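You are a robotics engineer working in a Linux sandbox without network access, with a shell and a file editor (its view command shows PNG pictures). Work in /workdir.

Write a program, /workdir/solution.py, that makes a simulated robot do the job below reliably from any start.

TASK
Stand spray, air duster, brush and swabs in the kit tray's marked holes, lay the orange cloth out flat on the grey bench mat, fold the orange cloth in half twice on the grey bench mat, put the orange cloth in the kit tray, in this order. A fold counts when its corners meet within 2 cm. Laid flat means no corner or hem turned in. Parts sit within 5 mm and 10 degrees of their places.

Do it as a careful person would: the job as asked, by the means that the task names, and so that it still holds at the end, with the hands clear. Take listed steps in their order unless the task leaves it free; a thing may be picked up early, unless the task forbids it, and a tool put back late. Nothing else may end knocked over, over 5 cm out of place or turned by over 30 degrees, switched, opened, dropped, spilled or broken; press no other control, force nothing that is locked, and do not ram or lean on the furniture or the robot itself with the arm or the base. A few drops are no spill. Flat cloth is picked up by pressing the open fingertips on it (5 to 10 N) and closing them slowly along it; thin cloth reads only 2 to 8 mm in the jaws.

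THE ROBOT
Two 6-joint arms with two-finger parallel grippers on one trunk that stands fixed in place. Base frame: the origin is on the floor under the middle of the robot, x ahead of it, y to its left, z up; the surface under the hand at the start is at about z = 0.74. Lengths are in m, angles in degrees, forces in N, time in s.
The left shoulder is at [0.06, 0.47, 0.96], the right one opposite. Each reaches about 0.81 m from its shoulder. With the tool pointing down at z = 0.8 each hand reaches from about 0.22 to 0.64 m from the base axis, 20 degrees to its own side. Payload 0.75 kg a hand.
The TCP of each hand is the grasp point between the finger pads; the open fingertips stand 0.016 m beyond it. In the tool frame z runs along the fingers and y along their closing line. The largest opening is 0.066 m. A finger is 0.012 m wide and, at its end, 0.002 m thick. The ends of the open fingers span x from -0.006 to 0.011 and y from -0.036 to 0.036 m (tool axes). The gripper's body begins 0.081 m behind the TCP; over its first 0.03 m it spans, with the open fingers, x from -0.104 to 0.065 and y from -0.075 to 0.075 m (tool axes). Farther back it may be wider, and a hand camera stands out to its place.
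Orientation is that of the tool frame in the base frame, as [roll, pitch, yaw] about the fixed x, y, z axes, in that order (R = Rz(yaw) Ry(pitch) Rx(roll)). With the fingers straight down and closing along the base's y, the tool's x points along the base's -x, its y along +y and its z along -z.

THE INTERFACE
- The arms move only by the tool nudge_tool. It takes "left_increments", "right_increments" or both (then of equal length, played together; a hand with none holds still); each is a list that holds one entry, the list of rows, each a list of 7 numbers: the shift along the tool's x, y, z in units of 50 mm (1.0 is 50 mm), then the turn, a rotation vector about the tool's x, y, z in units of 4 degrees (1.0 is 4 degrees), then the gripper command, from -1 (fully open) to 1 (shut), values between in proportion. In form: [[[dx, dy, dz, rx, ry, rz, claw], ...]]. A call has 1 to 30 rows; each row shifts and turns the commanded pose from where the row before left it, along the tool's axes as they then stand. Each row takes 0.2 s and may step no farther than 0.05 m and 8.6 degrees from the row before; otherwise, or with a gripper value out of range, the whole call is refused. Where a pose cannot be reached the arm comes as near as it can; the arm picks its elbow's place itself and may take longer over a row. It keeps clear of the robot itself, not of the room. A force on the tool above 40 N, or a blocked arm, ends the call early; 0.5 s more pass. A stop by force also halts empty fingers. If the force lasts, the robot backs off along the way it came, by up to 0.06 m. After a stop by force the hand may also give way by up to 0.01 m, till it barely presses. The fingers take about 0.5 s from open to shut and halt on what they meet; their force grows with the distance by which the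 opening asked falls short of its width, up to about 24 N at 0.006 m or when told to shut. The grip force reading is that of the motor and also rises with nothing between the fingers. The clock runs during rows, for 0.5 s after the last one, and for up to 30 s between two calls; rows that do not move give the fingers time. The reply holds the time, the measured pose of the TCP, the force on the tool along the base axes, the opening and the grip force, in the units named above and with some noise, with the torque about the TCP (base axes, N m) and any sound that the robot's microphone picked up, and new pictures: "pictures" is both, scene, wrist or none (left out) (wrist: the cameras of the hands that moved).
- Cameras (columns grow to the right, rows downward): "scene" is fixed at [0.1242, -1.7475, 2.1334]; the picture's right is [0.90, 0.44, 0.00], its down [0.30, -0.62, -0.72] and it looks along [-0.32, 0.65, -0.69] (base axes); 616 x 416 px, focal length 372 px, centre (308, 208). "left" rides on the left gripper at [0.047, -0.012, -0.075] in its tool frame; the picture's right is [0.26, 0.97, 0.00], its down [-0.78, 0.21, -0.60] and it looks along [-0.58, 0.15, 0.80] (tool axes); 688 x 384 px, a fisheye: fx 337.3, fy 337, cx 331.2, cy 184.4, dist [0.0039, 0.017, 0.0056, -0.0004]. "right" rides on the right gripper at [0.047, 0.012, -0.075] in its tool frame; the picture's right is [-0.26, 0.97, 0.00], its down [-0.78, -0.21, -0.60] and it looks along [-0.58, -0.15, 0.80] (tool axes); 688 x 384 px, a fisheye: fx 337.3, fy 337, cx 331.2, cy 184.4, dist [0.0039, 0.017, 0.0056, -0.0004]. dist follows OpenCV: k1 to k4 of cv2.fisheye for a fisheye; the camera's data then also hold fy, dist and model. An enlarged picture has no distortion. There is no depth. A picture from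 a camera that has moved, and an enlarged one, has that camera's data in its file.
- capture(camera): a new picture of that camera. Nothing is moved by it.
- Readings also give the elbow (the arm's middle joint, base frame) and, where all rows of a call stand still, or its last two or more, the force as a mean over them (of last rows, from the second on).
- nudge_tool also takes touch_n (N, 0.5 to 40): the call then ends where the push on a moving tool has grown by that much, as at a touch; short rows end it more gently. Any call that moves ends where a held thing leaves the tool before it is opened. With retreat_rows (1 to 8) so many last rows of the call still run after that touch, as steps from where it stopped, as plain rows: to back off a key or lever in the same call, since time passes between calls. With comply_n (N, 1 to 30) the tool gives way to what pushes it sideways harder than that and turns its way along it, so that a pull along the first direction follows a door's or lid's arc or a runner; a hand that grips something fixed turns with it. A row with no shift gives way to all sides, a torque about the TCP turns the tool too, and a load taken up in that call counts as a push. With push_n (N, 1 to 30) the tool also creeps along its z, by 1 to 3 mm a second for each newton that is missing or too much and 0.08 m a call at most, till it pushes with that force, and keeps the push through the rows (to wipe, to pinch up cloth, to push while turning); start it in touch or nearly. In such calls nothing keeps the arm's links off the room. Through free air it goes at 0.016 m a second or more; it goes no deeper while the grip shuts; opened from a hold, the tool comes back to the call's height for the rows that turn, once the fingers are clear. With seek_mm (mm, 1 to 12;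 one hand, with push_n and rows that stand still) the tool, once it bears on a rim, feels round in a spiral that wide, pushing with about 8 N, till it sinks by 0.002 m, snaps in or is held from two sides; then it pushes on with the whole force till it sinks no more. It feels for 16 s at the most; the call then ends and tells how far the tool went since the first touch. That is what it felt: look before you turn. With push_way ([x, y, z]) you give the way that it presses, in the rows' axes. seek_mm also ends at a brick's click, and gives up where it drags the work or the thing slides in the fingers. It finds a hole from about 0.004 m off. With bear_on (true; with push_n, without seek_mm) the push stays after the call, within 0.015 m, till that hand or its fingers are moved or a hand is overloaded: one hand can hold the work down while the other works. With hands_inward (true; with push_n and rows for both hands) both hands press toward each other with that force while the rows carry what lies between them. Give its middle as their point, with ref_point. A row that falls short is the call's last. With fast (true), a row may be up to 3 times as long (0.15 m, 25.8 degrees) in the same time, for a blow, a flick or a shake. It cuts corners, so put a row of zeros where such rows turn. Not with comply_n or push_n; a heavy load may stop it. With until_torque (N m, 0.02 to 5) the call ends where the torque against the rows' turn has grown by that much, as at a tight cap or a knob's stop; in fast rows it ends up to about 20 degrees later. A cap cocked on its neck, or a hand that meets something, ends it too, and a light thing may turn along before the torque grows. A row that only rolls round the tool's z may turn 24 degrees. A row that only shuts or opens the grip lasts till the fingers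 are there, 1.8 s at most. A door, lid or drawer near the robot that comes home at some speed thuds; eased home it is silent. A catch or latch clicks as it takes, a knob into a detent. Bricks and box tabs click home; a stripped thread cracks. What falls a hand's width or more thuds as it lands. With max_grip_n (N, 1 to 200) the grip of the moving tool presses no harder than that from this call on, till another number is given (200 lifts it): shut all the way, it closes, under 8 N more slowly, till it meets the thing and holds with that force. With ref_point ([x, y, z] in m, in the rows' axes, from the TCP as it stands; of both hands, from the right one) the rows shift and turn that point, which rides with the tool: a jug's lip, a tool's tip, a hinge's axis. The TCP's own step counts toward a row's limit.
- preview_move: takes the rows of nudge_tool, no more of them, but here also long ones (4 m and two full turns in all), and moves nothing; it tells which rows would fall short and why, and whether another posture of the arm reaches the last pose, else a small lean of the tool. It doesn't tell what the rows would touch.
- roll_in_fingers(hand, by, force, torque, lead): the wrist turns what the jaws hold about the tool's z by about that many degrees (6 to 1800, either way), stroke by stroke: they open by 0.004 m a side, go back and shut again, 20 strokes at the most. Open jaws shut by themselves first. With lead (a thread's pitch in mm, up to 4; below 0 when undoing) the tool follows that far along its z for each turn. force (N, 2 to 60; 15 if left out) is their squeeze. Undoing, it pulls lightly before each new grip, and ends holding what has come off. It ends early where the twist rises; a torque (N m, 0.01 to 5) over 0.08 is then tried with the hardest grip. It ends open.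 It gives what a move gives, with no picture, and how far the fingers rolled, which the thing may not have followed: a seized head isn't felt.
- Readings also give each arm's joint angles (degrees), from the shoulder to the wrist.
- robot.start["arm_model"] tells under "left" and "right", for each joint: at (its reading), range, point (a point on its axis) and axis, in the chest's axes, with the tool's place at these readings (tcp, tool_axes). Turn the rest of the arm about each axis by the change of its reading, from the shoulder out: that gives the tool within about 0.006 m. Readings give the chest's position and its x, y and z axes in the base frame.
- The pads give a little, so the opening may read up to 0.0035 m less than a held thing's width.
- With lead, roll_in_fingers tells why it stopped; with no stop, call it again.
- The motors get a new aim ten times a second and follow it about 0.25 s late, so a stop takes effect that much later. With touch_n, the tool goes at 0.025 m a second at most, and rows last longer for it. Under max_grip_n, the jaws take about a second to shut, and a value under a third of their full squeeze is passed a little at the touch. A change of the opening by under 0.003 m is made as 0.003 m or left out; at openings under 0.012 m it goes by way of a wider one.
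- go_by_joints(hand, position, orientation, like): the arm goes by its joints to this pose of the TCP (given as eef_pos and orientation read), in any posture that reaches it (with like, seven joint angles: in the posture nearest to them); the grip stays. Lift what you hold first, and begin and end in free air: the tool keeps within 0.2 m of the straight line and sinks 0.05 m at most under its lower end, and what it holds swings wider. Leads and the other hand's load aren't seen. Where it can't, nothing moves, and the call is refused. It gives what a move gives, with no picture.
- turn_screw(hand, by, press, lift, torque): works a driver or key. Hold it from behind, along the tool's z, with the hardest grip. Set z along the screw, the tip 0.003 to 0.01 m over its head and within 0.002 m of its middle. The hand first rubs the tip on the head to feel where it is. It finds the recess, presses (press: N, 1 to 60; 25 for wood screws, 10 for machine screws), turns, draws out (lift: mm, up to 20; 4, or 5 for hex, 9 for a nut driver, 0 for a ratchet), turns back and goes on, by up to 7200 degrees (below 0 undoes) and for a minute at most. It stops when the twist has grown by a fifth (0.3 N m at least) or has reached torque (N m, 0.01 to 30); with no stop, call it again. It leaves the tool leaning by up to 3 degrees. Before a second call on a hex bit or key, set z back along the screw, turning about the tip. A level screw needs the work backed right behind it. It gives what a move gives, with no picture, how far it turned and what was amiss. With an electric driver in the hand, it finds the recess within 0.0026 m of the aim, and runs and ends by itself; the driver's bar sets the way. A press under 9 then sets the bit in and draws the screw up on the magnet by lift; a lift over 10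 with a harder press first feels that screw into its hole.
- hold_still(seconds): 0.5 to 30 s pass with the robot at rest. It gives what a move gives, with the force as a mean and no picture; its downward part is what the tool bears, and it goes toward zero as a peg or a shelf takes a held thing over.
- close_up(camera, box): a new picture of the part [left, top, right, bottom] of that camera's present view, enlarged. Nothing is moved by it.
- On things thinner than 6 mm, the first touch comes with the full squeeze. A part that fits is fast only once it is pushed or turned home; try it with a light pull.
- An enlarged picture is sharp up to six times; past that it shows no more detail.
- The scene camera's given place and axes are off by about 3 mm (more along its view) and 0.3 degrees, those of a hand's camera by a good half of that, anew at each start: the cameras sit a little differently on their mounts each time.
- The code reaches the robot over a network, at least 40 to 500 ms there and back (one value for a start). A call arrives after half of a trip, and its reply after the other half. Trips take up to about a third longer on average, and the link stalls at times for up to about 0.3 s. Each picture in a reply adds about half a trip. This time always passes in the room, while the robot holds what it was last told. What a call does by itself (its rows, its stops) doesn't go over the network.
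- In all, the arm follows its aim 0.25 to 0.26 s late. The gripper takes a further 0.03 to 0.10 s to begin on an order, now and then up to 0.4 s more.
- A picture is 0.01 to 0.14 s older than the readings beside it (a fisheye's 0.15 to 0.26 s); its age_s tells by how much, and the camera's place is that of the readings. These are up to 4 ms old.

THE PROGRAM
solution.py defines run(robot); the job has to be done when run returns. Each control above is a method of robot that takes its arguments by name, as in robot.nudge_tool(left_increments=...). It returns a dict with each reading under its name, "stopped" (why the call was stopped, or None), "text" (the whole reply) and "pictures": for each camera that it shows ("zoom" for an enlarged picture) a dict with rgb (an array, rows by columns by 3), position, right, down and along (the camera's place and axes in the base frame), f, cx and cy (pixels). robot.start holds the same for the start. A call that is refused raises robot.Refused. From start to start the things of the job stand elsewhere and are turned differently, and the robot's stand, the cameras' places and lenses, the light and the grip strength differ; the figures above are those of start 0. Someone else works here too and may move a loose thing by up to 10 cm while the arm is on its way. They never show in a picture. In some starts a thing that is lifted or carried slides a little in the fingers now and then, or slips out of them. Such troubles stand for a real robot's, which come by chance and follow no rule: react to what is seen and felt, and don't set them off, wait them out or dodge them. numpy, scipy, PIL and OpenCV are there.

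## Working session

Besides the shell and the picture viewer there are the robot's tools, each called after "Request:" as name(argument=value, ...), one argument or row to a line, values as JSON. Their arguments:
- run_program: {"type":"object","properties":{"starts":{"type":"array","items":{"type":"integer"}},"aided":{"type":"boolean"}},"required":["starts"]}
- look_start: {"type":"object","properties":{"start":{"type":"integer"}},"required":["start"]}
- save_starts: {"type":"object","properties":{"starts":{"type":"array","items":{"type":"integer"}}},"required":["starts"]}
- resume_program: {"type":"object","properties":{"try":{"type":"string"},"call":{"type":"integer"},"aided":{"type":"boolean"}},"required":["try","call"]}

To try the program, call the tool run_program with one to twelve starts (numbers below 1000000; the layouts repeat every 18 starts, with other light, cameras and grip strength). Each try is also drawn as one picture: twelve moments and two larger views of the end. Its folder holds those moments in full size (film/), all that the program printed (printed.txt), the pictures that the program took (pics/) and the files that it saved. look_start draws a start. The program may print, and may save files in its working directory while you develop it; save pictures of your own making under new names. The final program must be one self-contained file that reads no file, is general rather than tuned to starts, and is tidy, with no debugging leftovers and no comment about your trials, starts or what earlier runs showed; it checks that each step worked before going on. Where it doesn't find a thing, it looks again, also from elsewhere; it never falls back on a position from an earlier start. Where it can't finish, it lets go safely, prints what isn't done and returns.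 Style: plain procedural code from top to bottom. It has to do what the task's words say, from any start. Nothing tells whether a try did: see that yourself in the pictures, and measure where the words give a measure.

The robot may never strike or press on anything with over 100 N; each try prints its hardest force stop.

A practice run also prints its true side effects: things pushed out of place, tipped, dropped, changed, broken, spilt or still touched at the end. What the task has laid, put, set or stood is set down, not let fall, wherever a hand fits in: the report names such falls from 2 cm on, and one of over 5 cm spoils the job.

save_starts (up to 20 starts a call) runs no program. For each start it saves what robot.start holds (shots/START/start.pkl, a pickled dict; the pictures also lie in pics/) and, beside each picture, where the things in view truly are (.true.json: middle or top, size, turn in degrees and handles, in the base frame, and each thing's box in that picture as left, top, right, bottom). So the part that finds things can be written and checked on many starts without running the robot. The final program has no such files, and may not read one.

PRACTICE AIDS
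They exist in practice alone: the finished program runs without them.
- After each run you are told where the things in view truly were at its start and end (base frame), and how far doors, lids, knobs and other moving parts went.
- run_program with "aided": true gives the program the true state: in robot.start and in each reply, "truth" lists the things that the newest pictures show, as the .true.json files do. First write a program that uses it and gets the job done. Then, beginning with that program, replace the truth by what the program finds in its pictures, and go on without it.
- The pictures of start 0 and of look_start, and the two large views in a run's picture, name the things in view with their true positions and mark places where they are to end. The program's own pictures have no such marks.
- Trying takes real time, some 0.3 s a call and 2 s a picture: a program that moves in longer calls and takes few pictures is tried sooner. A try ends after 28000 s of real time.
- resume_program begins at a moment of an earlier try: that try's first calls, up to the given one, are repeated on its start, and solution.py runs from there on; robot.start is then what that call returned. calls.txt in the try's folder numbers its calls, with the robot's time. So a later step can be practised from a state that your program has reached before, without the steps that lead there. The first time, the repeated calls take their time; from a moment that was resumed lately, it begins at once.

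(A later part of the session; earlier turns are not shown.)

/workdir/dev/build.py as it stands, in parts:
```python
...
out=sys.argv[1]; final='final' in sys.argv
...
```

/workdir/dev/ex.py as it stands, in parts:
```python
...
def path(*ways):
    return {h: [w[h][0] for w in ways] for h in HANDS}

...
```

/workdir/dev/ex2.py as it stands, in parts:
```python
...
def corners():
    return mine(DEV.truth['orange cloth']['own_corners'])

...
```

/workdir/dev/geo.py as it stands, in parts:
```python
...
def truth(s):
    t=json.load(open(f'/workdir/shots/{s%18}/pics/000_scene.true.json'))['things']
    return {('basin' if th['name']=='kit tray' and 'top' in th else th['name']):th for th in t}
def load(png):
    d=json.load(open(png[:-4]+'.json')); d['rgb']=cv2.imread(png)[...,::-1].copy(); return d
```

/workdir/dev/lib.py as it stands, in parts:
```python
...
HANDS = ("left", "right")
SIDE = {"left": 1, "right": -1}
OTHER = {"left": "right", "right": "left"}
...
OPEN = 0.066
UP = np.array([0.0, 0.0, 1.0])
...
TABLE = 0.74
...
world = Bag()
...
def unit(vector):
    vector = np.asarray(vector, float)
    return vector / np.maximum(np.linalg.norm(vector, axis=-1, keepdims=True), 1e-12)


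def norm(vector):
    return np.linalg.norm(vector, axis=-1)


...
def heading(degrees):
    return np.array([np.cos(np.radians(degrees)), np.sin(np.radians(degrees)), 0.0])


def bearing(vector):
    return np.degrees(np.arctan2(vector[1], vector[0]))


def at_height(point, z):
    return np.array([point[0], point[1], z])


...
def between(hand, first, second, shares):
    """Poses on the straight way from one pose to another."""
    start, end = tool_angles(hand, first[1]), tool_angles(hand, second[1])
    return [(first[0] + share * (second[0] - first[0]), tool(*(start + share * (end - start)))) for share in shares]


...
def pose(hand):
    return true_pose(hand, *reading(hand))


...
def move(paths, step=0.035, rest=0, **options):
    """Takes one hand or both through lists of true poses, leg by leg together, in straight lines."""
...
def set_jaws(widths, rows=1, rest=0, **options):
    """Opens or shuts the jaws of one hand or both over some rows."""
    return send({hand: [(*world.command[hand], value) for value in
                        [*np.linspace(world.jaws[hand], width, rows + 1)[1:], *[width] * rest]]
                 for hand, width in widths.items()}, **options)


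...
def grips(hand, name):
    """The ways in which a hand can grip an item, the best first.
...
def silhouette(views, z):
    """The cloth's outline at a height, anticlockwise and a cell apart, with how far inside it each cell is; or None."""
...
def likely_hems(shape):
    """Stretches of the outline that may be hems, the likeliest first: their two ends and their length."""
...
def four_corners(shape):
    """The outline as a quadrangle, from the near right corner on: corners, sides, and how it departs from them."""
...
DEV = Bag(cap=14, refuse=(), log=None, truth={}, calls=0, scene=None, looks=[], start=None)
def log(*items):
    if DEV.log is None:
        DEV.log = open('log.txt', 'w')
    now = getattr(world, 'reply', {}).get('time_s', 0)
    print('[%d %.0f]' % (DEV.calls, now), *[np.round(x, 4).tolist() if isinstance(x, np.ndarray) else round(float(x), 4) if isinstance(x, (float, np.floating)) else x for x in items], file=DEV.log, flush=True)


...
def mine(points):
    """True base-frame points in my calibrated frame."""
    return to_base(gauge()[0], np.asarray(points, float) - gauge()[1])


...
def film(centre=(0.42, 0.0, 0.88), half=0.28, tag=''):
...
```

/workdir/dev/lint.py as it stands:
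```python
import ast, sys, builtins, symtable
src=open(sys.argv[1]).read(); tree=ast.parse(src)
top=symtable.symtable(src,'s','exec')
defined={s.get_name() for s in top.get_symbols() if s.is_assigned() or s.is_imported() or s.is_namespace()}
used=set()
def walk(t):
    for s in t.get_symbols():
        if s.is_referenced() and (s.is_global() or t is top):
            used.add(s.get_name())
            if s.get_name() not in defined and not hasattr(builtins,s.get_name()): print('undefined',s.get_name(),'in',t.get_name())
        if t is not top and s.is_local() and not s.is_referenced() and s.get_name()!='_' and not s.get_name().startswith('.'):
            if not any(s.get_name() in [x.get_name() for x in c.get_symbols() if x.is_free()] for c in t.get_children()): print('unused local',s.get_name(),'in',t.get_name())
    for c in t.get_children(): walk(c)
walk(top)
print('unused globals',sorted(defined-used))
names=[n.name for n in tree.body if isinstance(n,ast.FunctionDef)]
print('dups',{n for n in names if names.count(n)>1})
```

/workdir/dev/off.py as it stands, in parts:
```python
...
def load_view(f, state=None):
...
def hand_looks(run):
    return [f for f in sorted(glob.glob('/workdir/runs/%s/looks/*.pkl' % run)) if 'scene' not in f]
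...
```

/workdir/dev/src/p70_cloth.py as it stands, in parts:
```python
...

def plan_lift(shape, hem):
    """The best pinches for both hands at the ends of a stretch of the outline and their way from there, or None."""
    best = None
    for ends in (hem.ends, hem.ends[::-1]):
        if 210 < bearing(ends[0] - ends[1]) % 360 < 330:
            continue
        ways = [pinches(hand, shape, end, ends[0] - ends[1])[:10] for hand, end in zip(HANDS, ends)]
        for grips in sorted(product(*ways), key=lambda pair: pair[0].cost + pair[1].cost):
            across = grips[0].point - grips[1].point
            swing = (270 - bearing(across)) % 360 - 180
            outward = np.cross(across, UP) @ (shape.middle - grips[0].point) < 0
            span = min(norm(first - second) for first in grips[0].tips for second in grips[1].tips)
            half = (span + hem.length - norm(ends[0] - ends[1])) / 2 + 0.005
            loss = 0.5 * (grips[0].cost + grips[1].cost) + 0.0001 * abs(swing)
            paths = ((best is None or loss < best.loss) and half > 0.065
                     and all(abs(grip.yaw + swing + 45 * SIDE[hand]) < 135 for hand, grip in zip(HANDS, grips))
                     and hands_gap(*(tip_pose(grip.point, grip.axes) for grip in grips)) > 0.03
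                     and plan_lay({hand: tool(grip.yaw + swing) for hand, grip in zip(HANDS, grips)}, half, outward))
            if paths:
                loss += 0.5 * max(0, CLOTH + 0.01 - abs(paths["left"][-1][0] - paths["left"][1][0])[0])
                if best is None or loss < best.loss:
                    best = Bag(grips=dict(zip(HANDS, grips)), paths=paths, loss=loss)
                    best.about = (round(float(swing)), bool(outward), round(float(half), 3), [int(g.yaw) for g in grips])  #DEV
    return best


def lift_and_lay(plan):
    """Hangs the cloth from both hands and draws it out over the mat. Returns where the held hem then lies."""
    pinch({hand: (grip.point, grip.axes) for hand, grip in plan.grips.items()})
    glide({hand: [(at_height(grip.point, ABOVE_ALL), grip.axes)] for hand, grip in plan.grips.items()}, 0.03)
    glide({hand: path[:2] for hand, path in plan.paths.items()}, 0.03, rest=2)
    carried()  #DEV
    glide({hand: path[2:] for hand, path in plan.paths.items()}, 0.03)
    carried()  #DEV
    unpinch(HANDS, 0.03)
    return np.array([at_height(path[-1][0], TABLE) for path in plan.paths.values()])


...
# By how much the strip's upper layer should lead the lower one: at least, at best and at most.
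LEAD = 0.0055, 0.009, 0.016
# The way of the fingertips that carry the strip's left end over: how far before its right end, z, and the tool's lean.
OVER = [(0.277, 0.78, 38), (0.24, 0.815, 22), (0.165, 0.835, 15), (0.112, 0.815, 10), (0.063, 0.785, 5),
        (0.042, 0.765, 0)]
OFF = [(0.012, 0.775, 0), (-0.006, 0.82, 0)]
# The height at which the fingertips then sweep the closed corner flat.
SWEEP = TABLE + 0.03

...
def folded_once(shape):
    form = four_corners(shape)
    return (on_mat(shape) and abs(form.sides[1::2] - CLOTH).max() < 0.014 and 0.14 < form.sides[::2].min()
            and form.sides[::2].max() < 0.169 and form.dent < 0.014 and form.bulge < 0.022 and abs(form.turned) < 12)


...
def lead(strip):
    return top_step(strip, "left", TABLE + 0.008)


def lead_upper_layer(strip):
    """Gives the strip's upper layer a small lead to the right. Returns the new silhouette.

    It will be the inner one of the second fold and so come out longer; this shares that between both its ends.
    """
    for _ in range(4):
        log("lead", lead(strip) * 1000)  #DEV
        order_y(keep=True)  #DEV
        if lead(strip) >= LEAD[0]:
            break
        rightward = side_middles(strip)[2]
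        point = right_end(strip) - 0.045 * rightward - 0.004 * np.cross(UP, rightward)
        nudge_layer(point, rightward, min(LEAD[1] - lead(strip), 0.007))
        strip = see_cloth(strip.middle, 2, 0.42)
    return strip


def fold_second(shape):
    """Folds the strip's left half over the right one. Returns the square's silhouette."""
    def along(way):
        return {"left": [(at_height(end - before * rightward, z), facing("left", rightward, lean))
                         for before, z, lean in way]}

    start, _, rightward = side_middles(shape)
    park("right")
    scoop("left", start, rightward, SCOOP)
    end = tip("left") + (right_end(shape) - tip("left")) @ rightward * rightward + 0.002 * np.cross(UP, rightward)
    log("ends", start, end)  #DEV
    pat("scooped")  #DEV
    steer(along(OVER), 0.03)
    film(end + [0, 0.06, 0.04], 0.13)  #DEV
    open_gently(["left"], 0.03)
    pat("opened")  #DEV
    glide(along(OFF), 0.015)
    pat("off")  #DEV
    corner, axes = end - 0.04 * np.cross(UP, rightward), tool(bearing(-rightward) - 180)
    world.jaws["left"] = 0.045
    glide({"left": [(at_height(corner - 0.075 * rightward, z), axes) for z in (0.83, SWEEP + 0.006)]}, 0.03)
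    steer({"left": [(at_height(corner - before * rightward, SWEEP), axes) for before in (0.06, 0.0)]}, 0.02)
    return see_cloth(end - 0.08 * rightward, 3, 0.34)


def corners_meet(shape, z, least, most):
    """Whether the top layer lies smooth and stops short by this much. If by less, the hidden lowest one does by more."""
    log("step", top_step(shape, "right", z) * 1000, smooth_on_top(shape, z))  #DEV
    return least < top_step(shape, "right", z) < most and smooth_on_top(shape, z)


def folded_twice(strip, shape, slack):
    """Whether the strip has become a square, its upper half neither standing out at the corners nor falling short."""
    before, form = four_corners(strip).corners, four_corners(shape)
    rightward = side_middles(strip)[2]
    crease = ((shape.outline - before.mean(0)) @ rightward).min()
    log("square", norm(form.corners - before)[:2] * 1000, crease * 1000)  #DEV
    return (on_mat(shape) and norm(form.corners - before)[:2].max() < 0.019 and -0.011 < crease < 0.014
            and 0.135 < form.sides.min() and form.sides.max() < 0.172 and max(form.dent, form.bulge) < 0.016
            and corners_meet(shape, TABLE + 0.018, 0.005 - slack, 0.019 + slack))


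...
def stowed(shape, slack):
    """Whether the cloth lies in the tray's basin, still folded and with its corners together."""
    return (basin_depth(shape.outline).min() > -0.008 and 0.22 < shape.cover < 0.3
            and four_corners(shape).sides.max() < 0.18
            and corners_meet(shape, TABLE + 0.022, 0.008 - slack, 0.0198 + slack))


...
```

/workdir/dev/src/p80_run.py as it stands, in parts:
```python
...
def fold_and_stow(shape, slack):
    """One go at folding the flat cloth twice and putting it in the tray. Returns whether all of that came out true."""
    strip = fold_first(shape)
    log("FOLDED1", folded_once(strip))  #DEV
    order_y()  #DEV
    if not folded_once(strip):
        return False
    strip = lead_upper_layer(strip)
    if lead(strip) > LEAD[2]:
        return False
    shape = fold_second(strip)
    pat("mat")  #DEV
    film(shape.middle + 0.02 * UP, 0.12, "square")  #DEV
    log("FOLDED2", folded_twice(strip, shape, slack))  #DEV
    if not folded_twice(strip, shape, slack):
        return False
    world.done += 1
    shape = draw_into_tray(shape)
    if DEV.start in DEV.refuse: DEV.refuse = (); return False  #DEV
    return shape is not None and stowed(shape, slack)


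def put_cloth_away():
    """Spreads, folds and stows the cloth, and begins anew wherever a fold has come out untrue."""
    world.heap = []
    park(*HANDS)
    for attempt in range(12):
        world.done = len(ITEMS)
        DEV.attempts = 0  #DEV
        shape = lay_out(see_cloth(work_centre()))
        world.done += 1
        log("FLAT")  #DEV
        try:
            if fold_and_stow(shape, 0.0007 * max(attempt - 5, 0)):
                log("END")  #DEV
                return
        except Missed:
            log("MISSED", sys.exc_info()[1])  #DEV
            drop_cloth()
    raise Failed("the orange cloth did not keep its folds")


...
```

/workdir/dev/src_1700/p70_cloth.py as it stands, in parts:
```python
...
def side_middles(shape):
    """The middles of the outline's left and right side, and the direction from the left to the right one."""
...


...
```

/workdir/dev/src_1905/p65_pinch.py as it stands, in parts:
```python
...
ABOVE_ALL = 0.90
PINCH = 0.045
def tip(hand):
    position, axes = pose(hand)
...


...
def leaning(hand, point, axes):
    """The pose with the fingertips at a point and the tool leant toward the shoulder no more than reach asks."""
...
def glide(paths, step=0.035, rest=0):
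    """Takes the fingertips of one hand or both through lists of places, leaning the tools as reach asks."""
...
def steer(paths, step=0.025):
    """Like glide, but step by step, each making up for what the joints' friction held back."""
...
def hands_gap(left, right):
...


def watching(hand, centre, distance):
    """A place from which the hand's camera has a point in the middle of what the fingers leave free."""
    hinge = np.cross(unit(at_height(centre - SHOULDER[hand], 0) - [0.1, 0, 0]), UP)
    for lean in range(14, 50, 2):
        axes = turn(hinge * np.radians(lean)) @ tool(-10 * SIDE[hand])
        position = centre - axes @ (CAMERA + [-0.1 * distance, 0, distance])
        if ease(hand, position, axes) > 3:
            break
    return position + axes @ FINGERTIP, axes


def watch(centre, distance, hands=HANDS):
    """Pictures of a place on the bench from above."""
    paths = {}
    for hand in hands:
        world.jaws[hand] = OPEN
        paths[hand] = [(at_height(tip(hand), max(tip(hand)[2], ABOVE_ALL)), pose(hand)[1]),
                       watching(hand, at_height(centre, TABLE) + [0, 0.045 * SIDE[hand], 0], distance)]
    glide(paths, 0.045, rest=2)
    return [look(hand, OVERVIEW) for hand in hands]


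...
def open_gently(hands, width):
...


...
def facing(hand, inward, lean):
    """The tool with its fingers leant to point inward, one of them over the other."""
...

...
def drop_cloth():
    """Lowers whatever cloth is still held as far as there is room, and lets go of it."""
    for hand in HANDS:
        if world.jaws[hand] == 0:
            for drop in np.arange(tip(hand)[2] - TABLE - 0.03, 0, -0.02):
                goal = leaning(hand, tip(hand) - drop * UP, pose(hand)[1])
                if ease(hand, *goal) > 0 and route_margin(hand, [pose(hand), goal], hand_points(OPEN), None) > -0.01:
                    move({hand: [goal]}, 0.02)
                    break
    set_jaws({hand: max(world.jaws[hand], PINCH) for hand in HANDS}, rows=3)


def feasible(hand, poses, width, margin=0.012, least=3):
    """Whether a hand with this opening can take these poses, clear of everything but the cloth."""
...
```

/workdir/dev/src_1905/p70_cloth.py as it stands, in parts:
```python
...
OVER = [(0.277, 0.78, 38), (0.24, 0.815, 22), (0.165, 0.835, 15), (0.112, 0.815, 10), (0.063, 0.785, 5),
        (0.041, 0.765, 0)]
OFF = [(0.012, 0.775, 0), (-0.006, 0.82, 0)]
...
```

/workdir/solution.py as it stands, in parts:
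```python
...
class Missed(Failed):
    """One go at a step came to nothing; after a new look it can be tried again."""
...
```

View /workdir/pics/m.png

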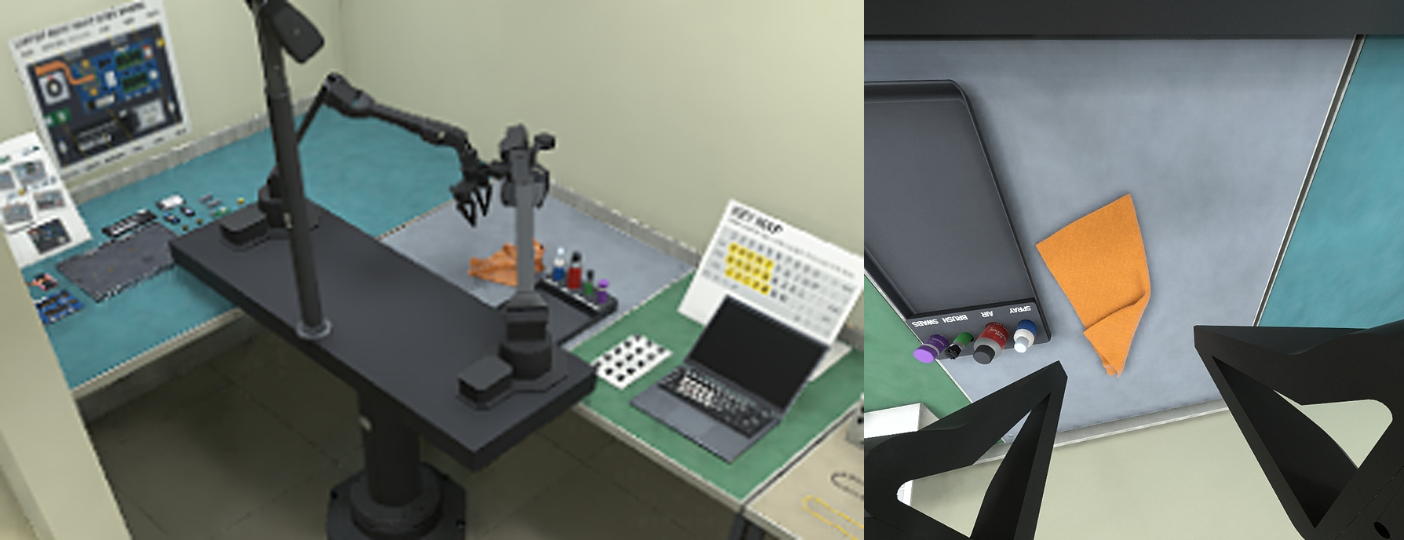

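```bash
cd /workdir; grep -l "meet the other arm" runs/*/log.txt; f=$(grep -l "\[566 756\] TEXT" runs/*/log.txt); echo $f; awk -F'[][ ]' '$2>=550 && $2<=575' $f | cut -c1-400; sed -n 560,575p $(dirname $f)/calls.txt; grep -h "meet the other arm" runs/*/log.txt | cut -c1-260; grep -n "def hand_points" -A14 dev/src/p45_room.py; grep -n "PARKED" dev/src/*.py | head -2
```

```text
runs/015_start10/log.txt
runs/039_start11/log.txt
runs/117_start11/log.txt
runs/117_start9/log.txt
runs/121_start3/log.txt
runs/121_start3/log.txt
[552 736] SEEN cover 0.28 mid [397, 34] sides [163, 158, 159, 144] diag [223, 219] bends [55, 71, 74, 58] dent 1 bulge 11 turn 2 
[552 736]   TRUE 0.27 top 0.77 sides [17, 13, 5, 8] diag [13, 14] [[476, -43, 753], [475, -26, 760], [466, -35, 743], [469, -39, 748]] SPREAD 17
[552 736] PAT mat K [472, -36, 751] x [-6, -2, 5, 3] y [1, -3, -7, 10] z [3, 8, 13, 20] SPREAD 17 0.27 0.77 tips [[374, 132, 969], [377, -62, 985]]
[553 736] square cloth [[0.476, -0.043, 0.753], [0.475, -0.026, 0.76], [0.466, -0.035, 0.743], [0.469, -0.039, 0.748]] 0.27 0.77
[553 736] square [1.7528, 9.5397] 0.5657
[553 736] FOLDED2 True
[556 739] SEEN cover 0.28 mid [398, 34] sides [164, 159, 159, 142] diag [221, 220] bends [51, 66, 67, 62] dent 0 bulge 10 turn 2 
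[556 739]   TRUE 0.27 top 0.77 sides [17, 13, 5, 8] diag [13, 14] [[476, -43, 753], [475, -26, 760], [466, -35, 743], [469, -39, 748]] SPREAD 17
[556 739] hems [(0.197, [[0.481, -0.041], [0.476, 0.117]]), (0.195, [[0.476, 0.117], [0.316, 0.104]]), (0.189, [[0.316, 0.104], [0.481, -0.041]])] 0.1562 ((86, False, 0.085, [0, 0]), 0.622, 0.28, [([0.47, 0.089], 0), ([0.328, 0.078], 0)])
[560 747] down [('left', array([-1.6961, -0.4201,  9.5384]), np.float64(15.1)), ('right', array([ 2.9783,  1.3997, 11.2376]), np.float64(8.9))]
[561 747] STOP stopped in row 3 (left hand): the held thing left the tool; the commanded pose is now the measured one
[563 753] pinched [0.0115, 0.005]
[565 755] TEXT right hand out of reach, approached as far as the arm can: row 6 (row 6: the arm would meet the other arm; short by 0.011 m and 6.0 degrees)
[565 756] MISSED out of reach
[566 756] TEXT left hand out of reach, approached as far as the arm can: row 1 (row 1: the arm would meet the other arm; short by 0.017 m and 0.0 degrees)
[571 765] SEEN cover 0.20 mid [429, 104] sides [163, 131, 139, 91] diag [175, 197] bends [53, 84, 58, 62] dent 0 bulge 25 turn 14 
[571 765]   TRUE 0.21 top 0.798 sides [25, 42, 57, 35] diag [24, 45] [[497, 102, 743], [520, 91, 744], [478, 87, 743], [509, 135, 743]] SPREAD 57
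[571 765] hems [(0.184, [[0.509, 0.15], [0.335, 0.116]]), (0.162, [[0.37, 0.033], [0.509, 0.15]]), (0.162, [[0.46, 0.183], [0.335, 0.116]])] 0.1464 ((80, False, 0.103, [0, 15]), 0.635, 0.28, [([0.501, 0.122], 0), ([0.353, 0.096], 15)])
560 746.8 s nudge_tool
561 748.8 s nudge_tool
562 751.2 s nudge_tool
563 752.8 s nudge_tool
564 754.6 s nudge_tool
565 756.5 s nudge_tool
566 757.7 s nudge_tool
567 759.9 s nudge_tool
568 761.3 s nudge_tool
569 764.6 s nudge_tool
570 764.7 s close_up
571 765.0 s close_up
572 768.6 s nudge_tool
573 769.9 s nudge_tool
574 770.7 s nudge_tool
575 771.6 s nudge_tool
[20 36] TEXT left hand out of reach, approached as far as the arm can: row 7 (row 7: the arm would meet the other arm; short by 0.009 m and 2.0 degrees)
[22 40] TEXT left hand out of reach, approached as far as the arm can: row 1 (row 1: the arm would meet the other arm; short by 0.015 m and 2.0 degrees)
[23 41] TEXT left hand out of reach, approached as far as the arm can: row 1 (row 1: the arm would meet the other arm; short by 0.02 m and 3.0 degrees)
[66 106] TEXT left hand out of reach, approached as far as the arm can: row 7 (row 7: the arm would meet the other arm; short by 0.024 m and 3.0 degrees) | stops so far: 1
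[81 124] TEXT left hand out of reach, approached as far as the arm can: row 5 (row 5: the arm would meet the other arm; short by 0.013 m and 0.0 degrees) | stops so far: 1
[84 129] TEXT left hand out of reach, approached as far as the arm can: row 3 (row 3: the arm would meet the other arm; short by 0.013 m and 0.0 degrees) | stops so far: 1
[86 131] TEXT left hand out of reach, approached as far as the arm can: row 1 (row 1: the arm would meet the other arm; short by 0.004 m and 1.0 degrees) | stops so far: 1
[275 342] TEXT left hand out of reach, approached as far as the arm can: row 10 (row 10: the arm would meet the other arm; short by 0.018 m and 2.0 degrees)
[326 424] TEXT right hand out of reach, approached as far as the arm can: row 4 (row 4: the arm would meet the other arm; short by 0.011 m and 6.0 degrees)
[328 427] TEXT left hand out of reach, approached as far as the arm can: row 1 (row 1: the arm would meet the other arm; short by 0.006 m and 0.0 degrees)
[320 398] TEXT left hand out of reach, approached as far as the arm can: row 3 (row 3: the arm would meet the other arm; short by 0.005 m and 2.0 degrees)
[322 400] TEXT left hand out of reach, approached as far as the arm can: row 1 (row 1: the arm would meet the other arm; short by 0.005 m and 0.0 degrees)
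[451 616] TEXT right hand out of reach, approached as far as the arm can: row 7 (row 7: the arm would meet the other arm; short by 0.006 m and 0.0 degrees) | the left wrist leant on something, up to 7 N
[565 755] TEXT right hand out of reach, approached as far as the arm can: row 6 (row 6: the arm would meet the other arm; short by 0.011 m and 6.0 degrees)
[566 756] TEXT left hand out of reach, approached as far as the arm can: row 1 (row 1: the arm would meet the other arm; short by 0.017 m and 0.0 degrees)
19:def hand_points(width):
20-    fingers = FINGER_POINTS + [0, width / 2, 0]
21-    return np.vstack([fingers, fingers * [1, -1, 1], HAND_POINTS])
22-
23-
24-def item_points(name, place):
25-    """Points round an item's foot and its middle."""
26-    foot, axis = place
27-    first = unit(np.cross(axis, (0.6, 0.8, 0.01)))
28-    ring = np.array([turn(axis * angle) @ first for angle in np.arange(8) * np.pi / 4]) * ITEMS[name].radius
29-    return np.vstack([foot + ring + height * axis for height in (0, 0.025, 0.05)])
30-
31-
32-def cloth_votes(views, points):
33-    """The share of the views that show the cloth's colour at each point, of those that see it, and how many do."""
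dev/src/p45_room.py:4:PARKED = (0.32, 0.30, 1.04, -35, 12, 0)
dev/src/p45_room.py:142:        paths[hand] = [(at_height(position, max(position[2], 0.93)), axes), mirrored(hand, *PARKED)]
```

```bash
cd /workdir; python3 - <<'EOF'
def sub(p,pairs):
    p='dev/src/'+p; s=open(p).read()
    for a,b in pairs:
        assert s.count(a)==1,(p,a,s.count(a)); s=s.replace(a,b)
    open(p,'w').write(s)
sub('p65_pinch.py',[('''def watching(hand, centre, distance):
''','''def part_hands():
    """Draws the hands apart without turning them, if they are close enough to be in each other's way."""
    for hand in HANDS * 2:
        (position, axes), other = pose(hand), pose(OTHER[hand])
        goals = [(position + 0.05 * unit(heading(way) + rise * UP), axes) for way in range(0, 360, 45) for rise in (0, 1)]
        goals = [goal for goal in goals if feasible(hand, [goal], OPEN, least=0)]
        if goals and hands_gap((position, axes), other) < 0.1:
            move({hand: [max(goals, key=lambda goal: hands_gap(goal, other))]}, 0.025)


def rise_to(hand, z):
    """Lifts the fingertips again if they have sagged under a height."""
    for _ in range(4):
        if tip(hand)[2] < z:
            steer({hand: [(at_height(tip(hand), z + 0.008), pose(hand)[1])]})


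def watching(hand, centre, distance):
'''),
('''    paths = {}
    for hand in hands:
        world.jaws[hand] = OPEN
        paths[hand] = [(at_height(tip(hand), max(tip(hand)[2], ABOVE_ALL)), pose(hand)[1]),
                       watching(hand, at_height(centre, TABLE) + [0, 0.045 * SIDE[hand], 0], distance)]
    glide(paths, 0.045, rest=2)
''','''    for _ in range(4):
        paths = {}
        for hand in hands:
            world.jaws[hand] = OPEN
            paths[hand] = [(at_height(tip(hand), max(tip(hand)[2], ABOVE_ALL)), pose(hand)[1]),
                           watching(hand, at_height(centre, TABLE) + [0, 0.045 * SIDE[hand], 0], distance)]
        try:
            glide(paths, 0.045, rest=2)
            break
        except Missed:
            part_hands()
'''),
('''    set_jaws({hand: max(world.jaws[hand], PINCH) for hand in HANDS}, rows=3)
''','''    set_jaws({hand: max(world.jaws[hand], PINCH) for hand in HANDS}, rows=3)
    part_hands()
''')])
sub('p70_cloth.py',[('''def plan_lift(shape, hem):
''','''def plan_swing(grips, paths, swing):
    """The way from over the pinches to the start of the paths, on which the hands turn about their middle; or None."""
    shares = 0, 0.25, 0.5, 0.75
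    straight = [between(hand, (at_height(grip.point, ABOVE_ALL), grip.axes), paths[hand][0], shares)
                for hand, grip in zip(HANDS, grips)]
    first, last = grips[0].point - grips[1].point, paths["left"][0][0] - paths["right"][0][0]
    way = {hand: [] for hand in HANDS}
    for share, left, right in zip(shares, *straight):
        across = heading(bearing(first) + share * swing) * (norm(first) + share * (norm(last) - norm(first)))
        for hand, axes in zip(HANDS, (left[1], right[1])):
            way[hand].append(((left[0] + right[0] + SIDE[hand] * across) / 2, axes))
    poses = [[leaning(hand, *place) for place in way[hand]] for hand in HANDS]
    return way if min(map(hands_gap, *poses)) > 0.025 else None


def plan_lift(shape, hem):
'''),
('''                if best is None or loss < best.loss:
                    best = Bag(grips=dict(zip(HANDS, grips)), paths=paths, loss=loss)
''','''                way = (best is None or loss < best.loss) and plan_swing(grips, paths, swing)
                if way:
                    best = Bag(grips=dict(zip(HANDS, grips)), swing=way, paths=paths, loss=loss)
'''),
('''    glide({hand: [(at_height(grip.point, ABOVE_ALL), grip.axes)] for hand, grip in plan.grips.items()}, 0.03)
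    glide({hand: path[:2] for hand, path in plan.paths.items()}, 0.03, rest=2)
''','''    glide({hand: plan.swing[hand] + path[:2] for hand, path in plan.paths.items()}, 0.03, rest=2)
'''),
("LEAD = 0.0055, 0.009, 0.016","LEAD = 0.01, 0.0135, 0.021"),
("min(LEAD[1] - lead(strip), 0.007)","min(LEAD[1] - lead(strip), 0.01)"),
("(0.042, 0.765, 0)]","(0.041, 0.765, 0)]"),
('''# The height at which the fingertips then sweep the closed corner flat.
''','''# Under this height the fingertips would drag the square's upper half along.
CLEAR_OF_SQUARE = TABLE + 0.022
# The height at which the fingertips then sweep the closed corner flat.
'''),
('''(at_height(end - before * rightward, z), facing("left", rightward, lean))''','''(at_height(end - (before + world.overshoot) * rightward, z), facing("left", rightward, lean))'''),
('''    film(end + [0, 0.06, 0.04], 0.13)  #DEV
    open_gently(["left"], 0.03)
''','''    rise_to("left", CLEAR_OF_SQUARE)
    film(end + [0, 0.06, 0.04], 0.13)  #DEV
    open_gently(["left"], 0.03)
    rise_to("left", CLEAR_OF_SQUARE)
'''),
('''    steer({"left": [(at_height(corner - before * rightward, SWEEP), axes) for before in (0.06, 0.0)]}, 0.02)
''','''    for before in (0.06, 0.03, 0.0):
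        rise_to("left", CLEAR_OF_SQUARE + 0.002)
        steer({"left": [(at_height(corner - before * rightward, SWEEP), axes)]}, 0.02)
'''),
('''def folded_twice(strip, shape, slack):
    """Whether the strip has become a square, its upper half neither standing out at the corners nor falling short."""
    before, form = four_corners(strip).corners, four_corners(shape)
    rightward = side_middles(strip)[2]
    crease = ((shape.outline - before.mean(0)) @ rightward).min()
''','''def crease_offset(strip, shape):
    """How far to the right of the strip's middle the second fold has come."""
    return ((shape.outline - four_corners(strip).corners.mean(0)) @ side_middles(strip)[2]).min()


def folded_twice(strip, shape, slack):
    """Whether the strip has become a square, its upper half neither standing out at the corners nor falling short."""
    before, form, crease = four_corners(strip).corners, four_corners(shape), crease_offset(strip, shape)
'''),
("0.005 - slack, 0.019 + slack","0.003 - slack, 0.019 + slack"),
("0.008 - slack, 0.0198 + slack","0.006 - slack, 0.0198 + slack"),
])
sub('p80_run.py',[('''    if not folded_twice(strip, shape, slack):
        return False
''','''    if not folded_twice(strip, shape, slack):
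        world.overshoot = np.clip(world.overshoot + 0.7 * crease_offset(strip, shape), 0, 0.015)
        return False
'''),("    world.heap = []\n","    world.heap, world.overshoot = [], 0.0\n")])
EOF
sed -n 1,45p dev/src/p80_run.py
```

```text
# ---------------------------------------------------------------- the job

def fold_and_stow(shape, slack):
    """One go at folding the flat cloth twice and putting it in the tray. Returns whether all of that came out true."""
    strip = fold_first(shape)
    log("FOLDED1", folded_once(strip))  #DEV
    order_y()  #DEV
    if not folded_once(strip):
        return False
    strip = lead_upper_layer(strip)
    if lead(strip) > LEAD[2]:
        return False
    shape = fold_second(strip)
    pat("mat")  #DEV
    film(shape.middle + 0.02 * UP, 0.12, "square")  #DEV
    log("FOLDED2", folded_twice(strip, shape, slack))  #DEV
    if not folded_twice(strip, shape, slack):
        world.overshoot = np.clip(world.overshoot + 0.7 * crease_offset(strip, shape), 0, 0.015)
        return False
    world.done += 1
    shape = draw_into_tray(shape)
    if DEV.start in DEV.refuse: DEV.refuse = (); return False  #DEV
    return shape is not None and stowed(shape, slack)


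def put_cloth_away():
    """Spreads, folds and stows the cloth, and begins anew wherever a fold has come out untrue."""
    world.heap, world.overshoot = [], 0.0
    park(*HANDS)
    for attempt in range(12):
        world.done = len(ITEMS)
        DEV.attempts = 0  #DEV
        shape = lay_out(see_cloth(work_centre()))
        world.done += 1
        log("FLAT")  #DEV
        try:
            if fold_and_stow(shape, 0.0007 * max(attempt - 5, 0)):
                log("END")  #DEV
                return
        except Missed:
            log("MISSED", sys.exc_info()[1])  #DEV
            drop_cloth()
    raise Failed("the orange cloth did not keep its folds")
```

```bash
cd /workdir; python3 - <<'EOF'
p='dev/src/p80_run.py'; s=open(p).read()
s=s.replace("world.overshoot + 0.7 * crease_offset(strip, shape), 0, 0.015)","world.overshoot + 0.7 * min(crease_offset(strip, shape), 0.012), 0, 0.015)")
s=s.replace('''        world.overshoot = np''','''        # A fold that went too far is ended that much sooner next time.
        world.overshoot = np''')
open(p,'w').write(s)
EOF
cd dev; cat > t_lead.py <<'EOF'
from off import *
import sys
for run in sorted(sum([glob.glob('/workdir/runs/'+p) for p in sys.argv[1:]],[])):
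    run=os.path.basename(run); F=hand_looks(run); T=[pickle.load(open(f,'rb'))['tag'] for f in F]; out=[]
    for i in [i for i in range(len(F)-1) if T[i]=='layers2' and T[i+1]=='layers2' and 'left' in F[i]]:
        if hasattr(DEV,'gauge'): del DEV.gauge
        shape=silhouette([load_view(F[i]),load_view(F[i+1])],TABLE+.008)
        c=mine(DEV.truth['orange cloth']['own_corners']); c=c[np.argsort(-c[:,1])][:2]; c=c[np.argsort(c[:,2])]
        out.append('%.0f/%.0f'%(lead(shape)*1000,(c[0,1]-c[1,1])*1000))
    print(run,*out)
EOF
python3 t_lead.py "128_*" "129_*" "130_start0" &
cat > t_swing.py <<'EOF'
from off import *
import sys
for run in ['121_start3','130_start0','130_start16','130_start2']:
    F=hand_looks(run); T=[pickle.load(open(f,'rb'))['tag'] for f in F]
    for i in [i for i in range(len(F)-1) if T[i]=='layers1' and T[i+1]=='layers1' and 'left' in F[i]]:
        shape=silhouette([load_view(F[i]),load_view(F[i+1])],TABLE+.004); world.heap=[]
        if shape is None or shape.cover>0.6: continue
        t=time.time(); res=[]
        for hem in likely_hems(shape)[:3]:
            new=plan_lift(shape,hem); keep=lib.plan_swing; lib.plan_swing=lambda *a:True; old=plan_lift(shape,hem); lib.plan_swing=keep
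            g=lambda p: p and (p.about[0],p.about[3],round(p.loss,3))
            gap=new and round(min(map(hands_gap,*[[leaning(h,*q) for q in new.swing[h]] for h in HANDS])),3)
            res.append((g(old),'same' if g(old)==g(new) else g(new),gap))
        print(run,F[i][-14:-9],'%.1f'%(time.time()-t),str(res).replace('np.float64',''),flush=True)
EOF
sleep 3; timeout 200 python3 t_swing.py; wait
```

```text
121_start3 /0384 0.5 [((8, [60, 90], (0.034)), 'same', (0.032)), ((11, [45, 105], (0.035)), 'same', (0.032)), ((-35, [-75, -45], (0.035)), 'same', (0.031))]
121_start3 /0555 0.9 [(None, 'same', None), ((86, [0, 0], (0.038)), None, None), ((-42, [105, 120], (0.042)), 'same', (0.039))]
121_start3 /0570 1.1 [(None, 'same', None), ((92, [-15, 15], (0.046)), 'same', (0.042)), ((80, [0, 15], (0.038)), 'same', (0.04))]
121_start3 /0595 0.5 [((-58, [-15, 0], (0.044)), 'same', (0.034)), (None, 'same', None), ((-22, [90, 90], (0.038)), 'same', (0.033))]
130_start0 /0246 0.5 [((20, [60, 45], (0.036)), 'same', (0.039)), ((12, [-75, 105], (0.036)), 'same', (0.037)), (None, 'same', None)]
130_start0 /0387 0.6 [(None, 'same', None), ((-39, [-90, -45], (0.04)), 'same', (0.031)), ((-39, [-90, -45], (0.04)), 'same', (0.031))]
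130_start0 /0402 0.8 [(None, 'same', None), (None, 'same', None), (None, 'same', None)]
128_start1 4/3 11/11
128_start10 4/2 14/15
128_start11 0/1 19/18 0/-1 9/10
128_start13 0/-3 0/0 13/11 0/-2 0/0 11/11 0/-4 0/-3 0/-1 0/2
128_start14 0/-4 11/11
128_start4 0/2 4/7 16/17
128_start6 3/2 4/4 13/16
128_start8 0/-1 6/5 13/16
129_start11 0/-1 9/9 10/11
129_start12 0/-1
129_start13 0/-2 10/8
129_start15 0/-2 6/6 8/8 8/8 0/-2 7/6 7/6
129_start3 6/6
129_start5 0/-1 11/13
129_start7 0/2 0/2 10/10 13/18
129_start9 0/-1 10/10 0/3 12/14
130_start0 0/-1 8/7 0/-1 0/2 12/18 0/0 0/2 7/9 4/2 7/7
130_start0 /0419 0.5 [((29, [60, 60], (0.029)), 'same', (0.082)), ((-1, [-60, 105], (0.031)), 'same', (0.041)), ((4, [75, 75], (0.035)), 'same', (0.063))]
130_start0 /0434 0.5 [((5, [-90, 75], (0.033)), 'same', (0.069)), ((31, [-75, 60], (0.037)), 'same', (0.053)), ((22, [60, 75], (0.036)), 'same', (0.034))]
130_start0 /0638 0.7 [(None, 'same', None), (None, 'same', None), (None, 'same', None)]
130_start0 /0641 0.6 [(None, 'same', None), (None, 'same', None), (None, 'same', None)]
130_start0 /0653 0.8 [((11, [75, 120], (0.041)), 'same', (0.035)), ((-24, [105, -60], (0.038)), 'same', (0.044)), (None, 'same', None)]
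130_start0 /0668 2.0 [((-73, [-15, 45], (0.05)), 'same', (0.047)), ((94, [-30, 45], (0.052)), 'same', (0.029)), (None, 'same', None)]
130_start0 /0826 0.8 [(None, 'same', None), ((41, [30, -105], (0.041)), 'same', (0.035)), ((41, [30, -105], (0.041)), 'same', (0.035))]
130_start0 /0841 1.4 [((0, [75, 75], (0.035)), 'same', (0.052)), (None, 'same', None), ((54, [15, 45], (0.039)), 'same', (0.028))]
130_start0 /0860 1.4 [((-65, [30, 15], (0.056)), 'same', (0.066)), ((68, [0, 15], (0.041)), (69, [0, 0], (0.043)), (0.042)), ((69, [0, 0], (0.037)), 'same', (0.041))]
130_start16 /0259 0.6 [((-4, [-105, 60], (0.031)), 'same', (0.04)), ((-47, [-60, -15], (0.036)), 'same', (0.028)), ((-2, [-120, 75], (0.026)), 'same', (0.034))]
130_start16 /0420 0.9 [((42, [45, 90], (0.043)), 'same', (0.036)), (None, 'same', None), ((2, [75, 105], (0.033)), 'same', (0.041))]
130_start16 /0608 0.7 [(None, 'same', None), (None, 'same', None), (None, 'same', None)]
130_start16 /0611 0.7 [(None, 'same', None), (None, 'same', None), (None, 'same', None)]
130_start16 /0624 0.7 [(None, 'same', None), ((72, [15, 15], (0.037)), 'same', (0.039)), (None, 'same', None)]
130_start16 /0645 1.5 [((-4, [90, -75], (0.044)), 'same', (0.037)), (None, 'same', None), ((-4, [90, -75], (0.044)), 'same', (0.037))]
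130_start16 /0661 1.2 [((96, [-165, -45], (0.046)), 'same', (0.027)), ((101, [-15, -45], (0.043)), 'same', (0.058)), ((101, [-15, -45], (0.043)), 'same', (0.058))]
130_start2 /0218 0.9 [((6, [-30, 90], (0.045)), 'same', (0.027)), ((-30, [-75, -45], (0.033)), 'same', (0.038)), ((-36, [105, -45], (0.042)), 'same', (0.034))]
130_start2 /0395 0.7 [(None, 'same', None), (None, 'same', None), (None, 'same', None)]
130_start2 /0398 0.9 [(None, 'same', None), (None, 'same', None), (None, 'same', None)]
130_start2 /0411 0.6 [(None, 'same', None), (None, 'same', None), (None, 'same', None)]
130_start2 /0423 0.3 [(None, 'same', None), (None, 'same', None), (None, 'same', None)]
130_start2 /0435 2.6 [((-18, [-105, -60], (0.037)), 'same', (0.057)), ((-22, [-90, -60], (0.035)), 'same', (0.043)), (None, 'same', None)]
130_start2 /0452 1.5 [((-25, [-60, 105], (0.034)), 'same', (0.03)), ((11, [75, 60], (0.035)), 'same', (0.053)), ((-13, [-45, 120], (0.031)), 'same', (0.052))]
```

```bash
cd /workdir; python3 - <<'EOF'
def sub(p,pairs):
    p='dev/src/'+p; s=open(p).read()
    for a,b in pairs:
        assert s.count(a)==1,(p,a,s.count(a)); s=s.replace(a,b)
    open(p,'w').write(s)
sub('p65_pinch.py',[('''rows=3)
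    part_hands()
''','''rows=3)
'''),('''        goals = [(position + 0.05 * unit(heading(way) + rise * UP), axes) for way in range(0, 360, 45) for rise in (0, 1)]
        goals = [goal for goal in goals if feasible(hand, [goal], OPEN, least=0)]
''','''        ways = [unit(heading(angle) + rise * UP) for angle in range(0, 360, 45) for rise in (0, 1)]
        goals = [(position + 0.05 * way, axes) for way in ways]
        goals = [goal for goal in goals if feasible(hand, [goal], OPEN, least=0)]
''')])
sub('p70_cloth.py',[('''    """Whether the top layer lies smooth and stops short by this much. If by less, the hidden lowest one does by more."""''','''    """Whether the top layer lies smooth and stops short by this much; if by less, the hidden lowest does by more."""''')])
sub('p80_run.py',[('''    """One go at folding the flat cloth twice and putting it in the tray. Returns whether all of that came out true."""''','''    """One go at folding the flat cloth twice and putting it in the tray, each step checked."""'''),
('''    if not folded_once(strip):
        return False
''','''    if not folded_once(strip):
        raise Missed("the first fold came out untrue")
'''),
('''    if lead(strip) > LEAD[2]:
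        return False
''','''    if lead(strip) > LEAD[2]:
        raise Missed("the layers of the first fold slid too far apart")
'''),
('''0, 0.015)
        return False
''','''0, 0.015)
        raise Missed("the second fold came out untrue")
'''),
('''    if DEV.start in DEV.refuse: DEV.refuse = (); return False  #DEV
    return shape is not None and stowed(shape, slack)
''','''    if shape is None or not stowed(shape, slack):
        raise Missed("it does not lie neatly folded in the tray")
'''),
('''            if fold_and_stow(shape, 0.0007 * max(attempt - 5, 0)):
                log("END")  #DEV
                return
        except Missed:
''','''            fold_and_stow(shape, 0.0007 * max(attempt - 5, 0))
            log("END")  #DEV
            return
        except Missed as trouble:
            print("Spreading the cloth again, because %s." % trouble)
'''),
('''    drop_cloth()


def run''','''    drop_cloth()
    part_hands()


def run''')])
EOF
python3 dev/build.py solution.py final; python3 dev/lint.py solution.py | grep -v "unused local"; awk 'length>120' solution.py; python3 -c "
import ast;ast.parse(open('solution.py').read())"; tail -62 solution.py; grep -n "world.heap\|world.places\|world.tray" dev/src/p30_look.py dev/src/p35_survey.py | head; grep -n "def begin" -A16 solution.py
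```

```text
unused globals ['run']
dups set()

# ---------------------------------------------------------------- the job

def fold_and_stow(shape, slack):
    """One go at folding the flat cloth twice and putting it in the tray, each step checked."""
    strip = fold_first(shape)
    if not folded_once(strip):
        raise Missed("the first fold came out untrue")
    strip = lead_upper_layer(strip)
    if lead(strip) > LEAD[2]:
        raise Missed("the layers of the first fold slid too far apart")
    shape = fold_second(strip)
    if not folded_twice(strip, shape, slack):
        # A fold that went too far is ended that much sooner next time.
        world.overshoot = np.clip(world.overshoot + 0.7 * min(crease_offset(strip, shape), 0.012), 0, 0.015)
        raise Missed("the second fold came out untrue")
    world.done += 1
    shape = draw_into_tray(shape)
    if shape is None or not stowed(shape, slack):
        raise Missed("it does not lie neatly folded in the tray")


def put_cloth_away():
    """Spreads, folds and stows the cloth, and begins anew wherever a fold has come out untrue."""
    world.heap, world.overshoot = [], 0.0
    park(*HANDS)
    for attempt in range(12):
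        world.done = len(ITEMS)
        shape = lay_out(see_cloth(work_centre()))
        world.done += 1
        try:
            fold_and_stow(shape, 0.0007 * max(attempt - 5, 0))
            return
        except Missed as trouble:
            print("Spreading the cloth again, because %s." % trouble)
            drop_cloth()
    raise Failed("the orange cloth did not keep its folds")


def let_go_of_all():
    for hand in list(world.held):
        put_down(hand)
        world.jaws[hand] = OPEN
        move({hand: [pose(hand)]}, rest=3)
    drop_cloth()
    part_hands()


def run(robot):
    begin(robot)
    steps = ["stand the %s in its hole" % name for name in ITEMS]
    steps += ["lay the cloth out flat", "fold it twice", "put it in the kit tray"]
    try:
        take_stock(calibrate())
        for name in ITEMS:
            stand_item(name)
            world.done += 1
        put_cloth_away()
    except (Failed, robot.Refused) as trouble:
        print("Stopped because %s. Not done: %s." % (trouble, "; ".join(steps[world.done:])))
        let_go_of_all()
    park(*HANDS)
dev/src/p30_look.py:188:    camera_x = to_frame(world.tray, view.position)[0]
dev/src/p30_look.py:194:        grid, scale = profiles(view, to_base(world.tray, local), normals @ turn(UP * world.tray[2]).T, reach, width)
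dev/src/p30_look.py:247:        if world.tray is not None:
dev/src/p30_look.py:248:            world.tray = world.tray + change[37:]
dev/src/p30_look.py:303:    known = world.tray is not None
dev/src/p30_look.py:304:    yaws = world.tray[2] + np.radians(np.arange(-32, 33, 4)) if known else np.radians(np.arange(-90, 90, 4))
dev/src/p30_look.py:317:    world.mat = world.tray = None
dev/src/p30_look.py:331:            world.tray = search_tray([view for view in views if view.hand == "right"])
dev/src/p30_look.py:332:            if world.tray is None:
dev/src/p30_look.py:338:            if world.tray is not None:
636:def begin(robot):
637-    world.robot, world.reply = robot, robot.start
638-    world.error = {hand: np.zeros(17) for hand in HANDS}
639-    world.command = {hand: reading(hand) for hand in HANDS}
640-    world.jaws = {hand: OPEN for hand in HANDS}
641-    world.mat = world.tray = None
642-    world.filled, world.places, world.held, world.heap, world.done = set(), {}, {}, [], 0
643-
644-
645-def calibrate():
646-    """Looks round with both hands until the mat, the tray and the arms' errors are known."""
647-    views = []
648-    for poses in (SURVEY, SECOND_SURVEY):
649-        for place in poses:
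650-            move({hand: [mirrored(hand, *place)] for hand in HANDS}, rest=1)
651-            views += [look(hand) for hand in HANDS]
652-        if fit_calibration(views):
```

```bash
cd /workdir; python3 - <<'EOF'
p='dev/src/p80_run.py'; s=open(p).read(); s=s.replace("    drop_cloth()\n    part_hands()\n","    drop_cloth()\n"); open(p,'w').write(s)
EOF
python3 dev/build.py solution.py final; python3 dev/lint.py solution.py | grep -v "unused local"; grep -n "def part_hands" -A20 solution.py; cp -r dev/src dev/src_2020
```

```text
unused globals ['run']
dups set()
1631:def part_hands():
1632-    """Draws the hands apart without turning them, if they are close enough to be in each other's way."""
1633-    for hand in HANDS * 2:
1634-        (position, axes), other = pose(hand), pose(OTHER[hand])
1635-        ways = [unit(heading(angle) + rise * UP) for angle in range(0, 360, 45) for rise in (0, 1)]
1636-        goals = [(position + 0.05 * way, axes) for way in ways]
1637-        goals = [goal for goal in goals if feasible(hand, [goal], OPEN, least=0)]
1638-        if goals and hands_gap((position, axes), other) < 0.1:
1639-            move({hand: [max(goals, key=lambda goal: hands_gap(goal, other))]}, 0.025)
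1640-
1641-
1642-def rise_to(hand, z):
1643-    """Lifts the fingertips again if they have sagged under a height."""
1644-    for _ in range(4):
1645-        if tip(hand)[2] < z:
1646-            steer({hand: [(at_height(tip(hand), z + 0.008), pose(hand)[1])]})
1647-
1648-
1649-def watching(hand, centre, distance):
1650-    """A place from which the hand's camera has a point in the middle of what the fingers leave free."""
1651-    hinge = np.cross(unit(at_height(centre - SHOULDER[hand], 0) - [0.1, 0, 0]), UP)
```

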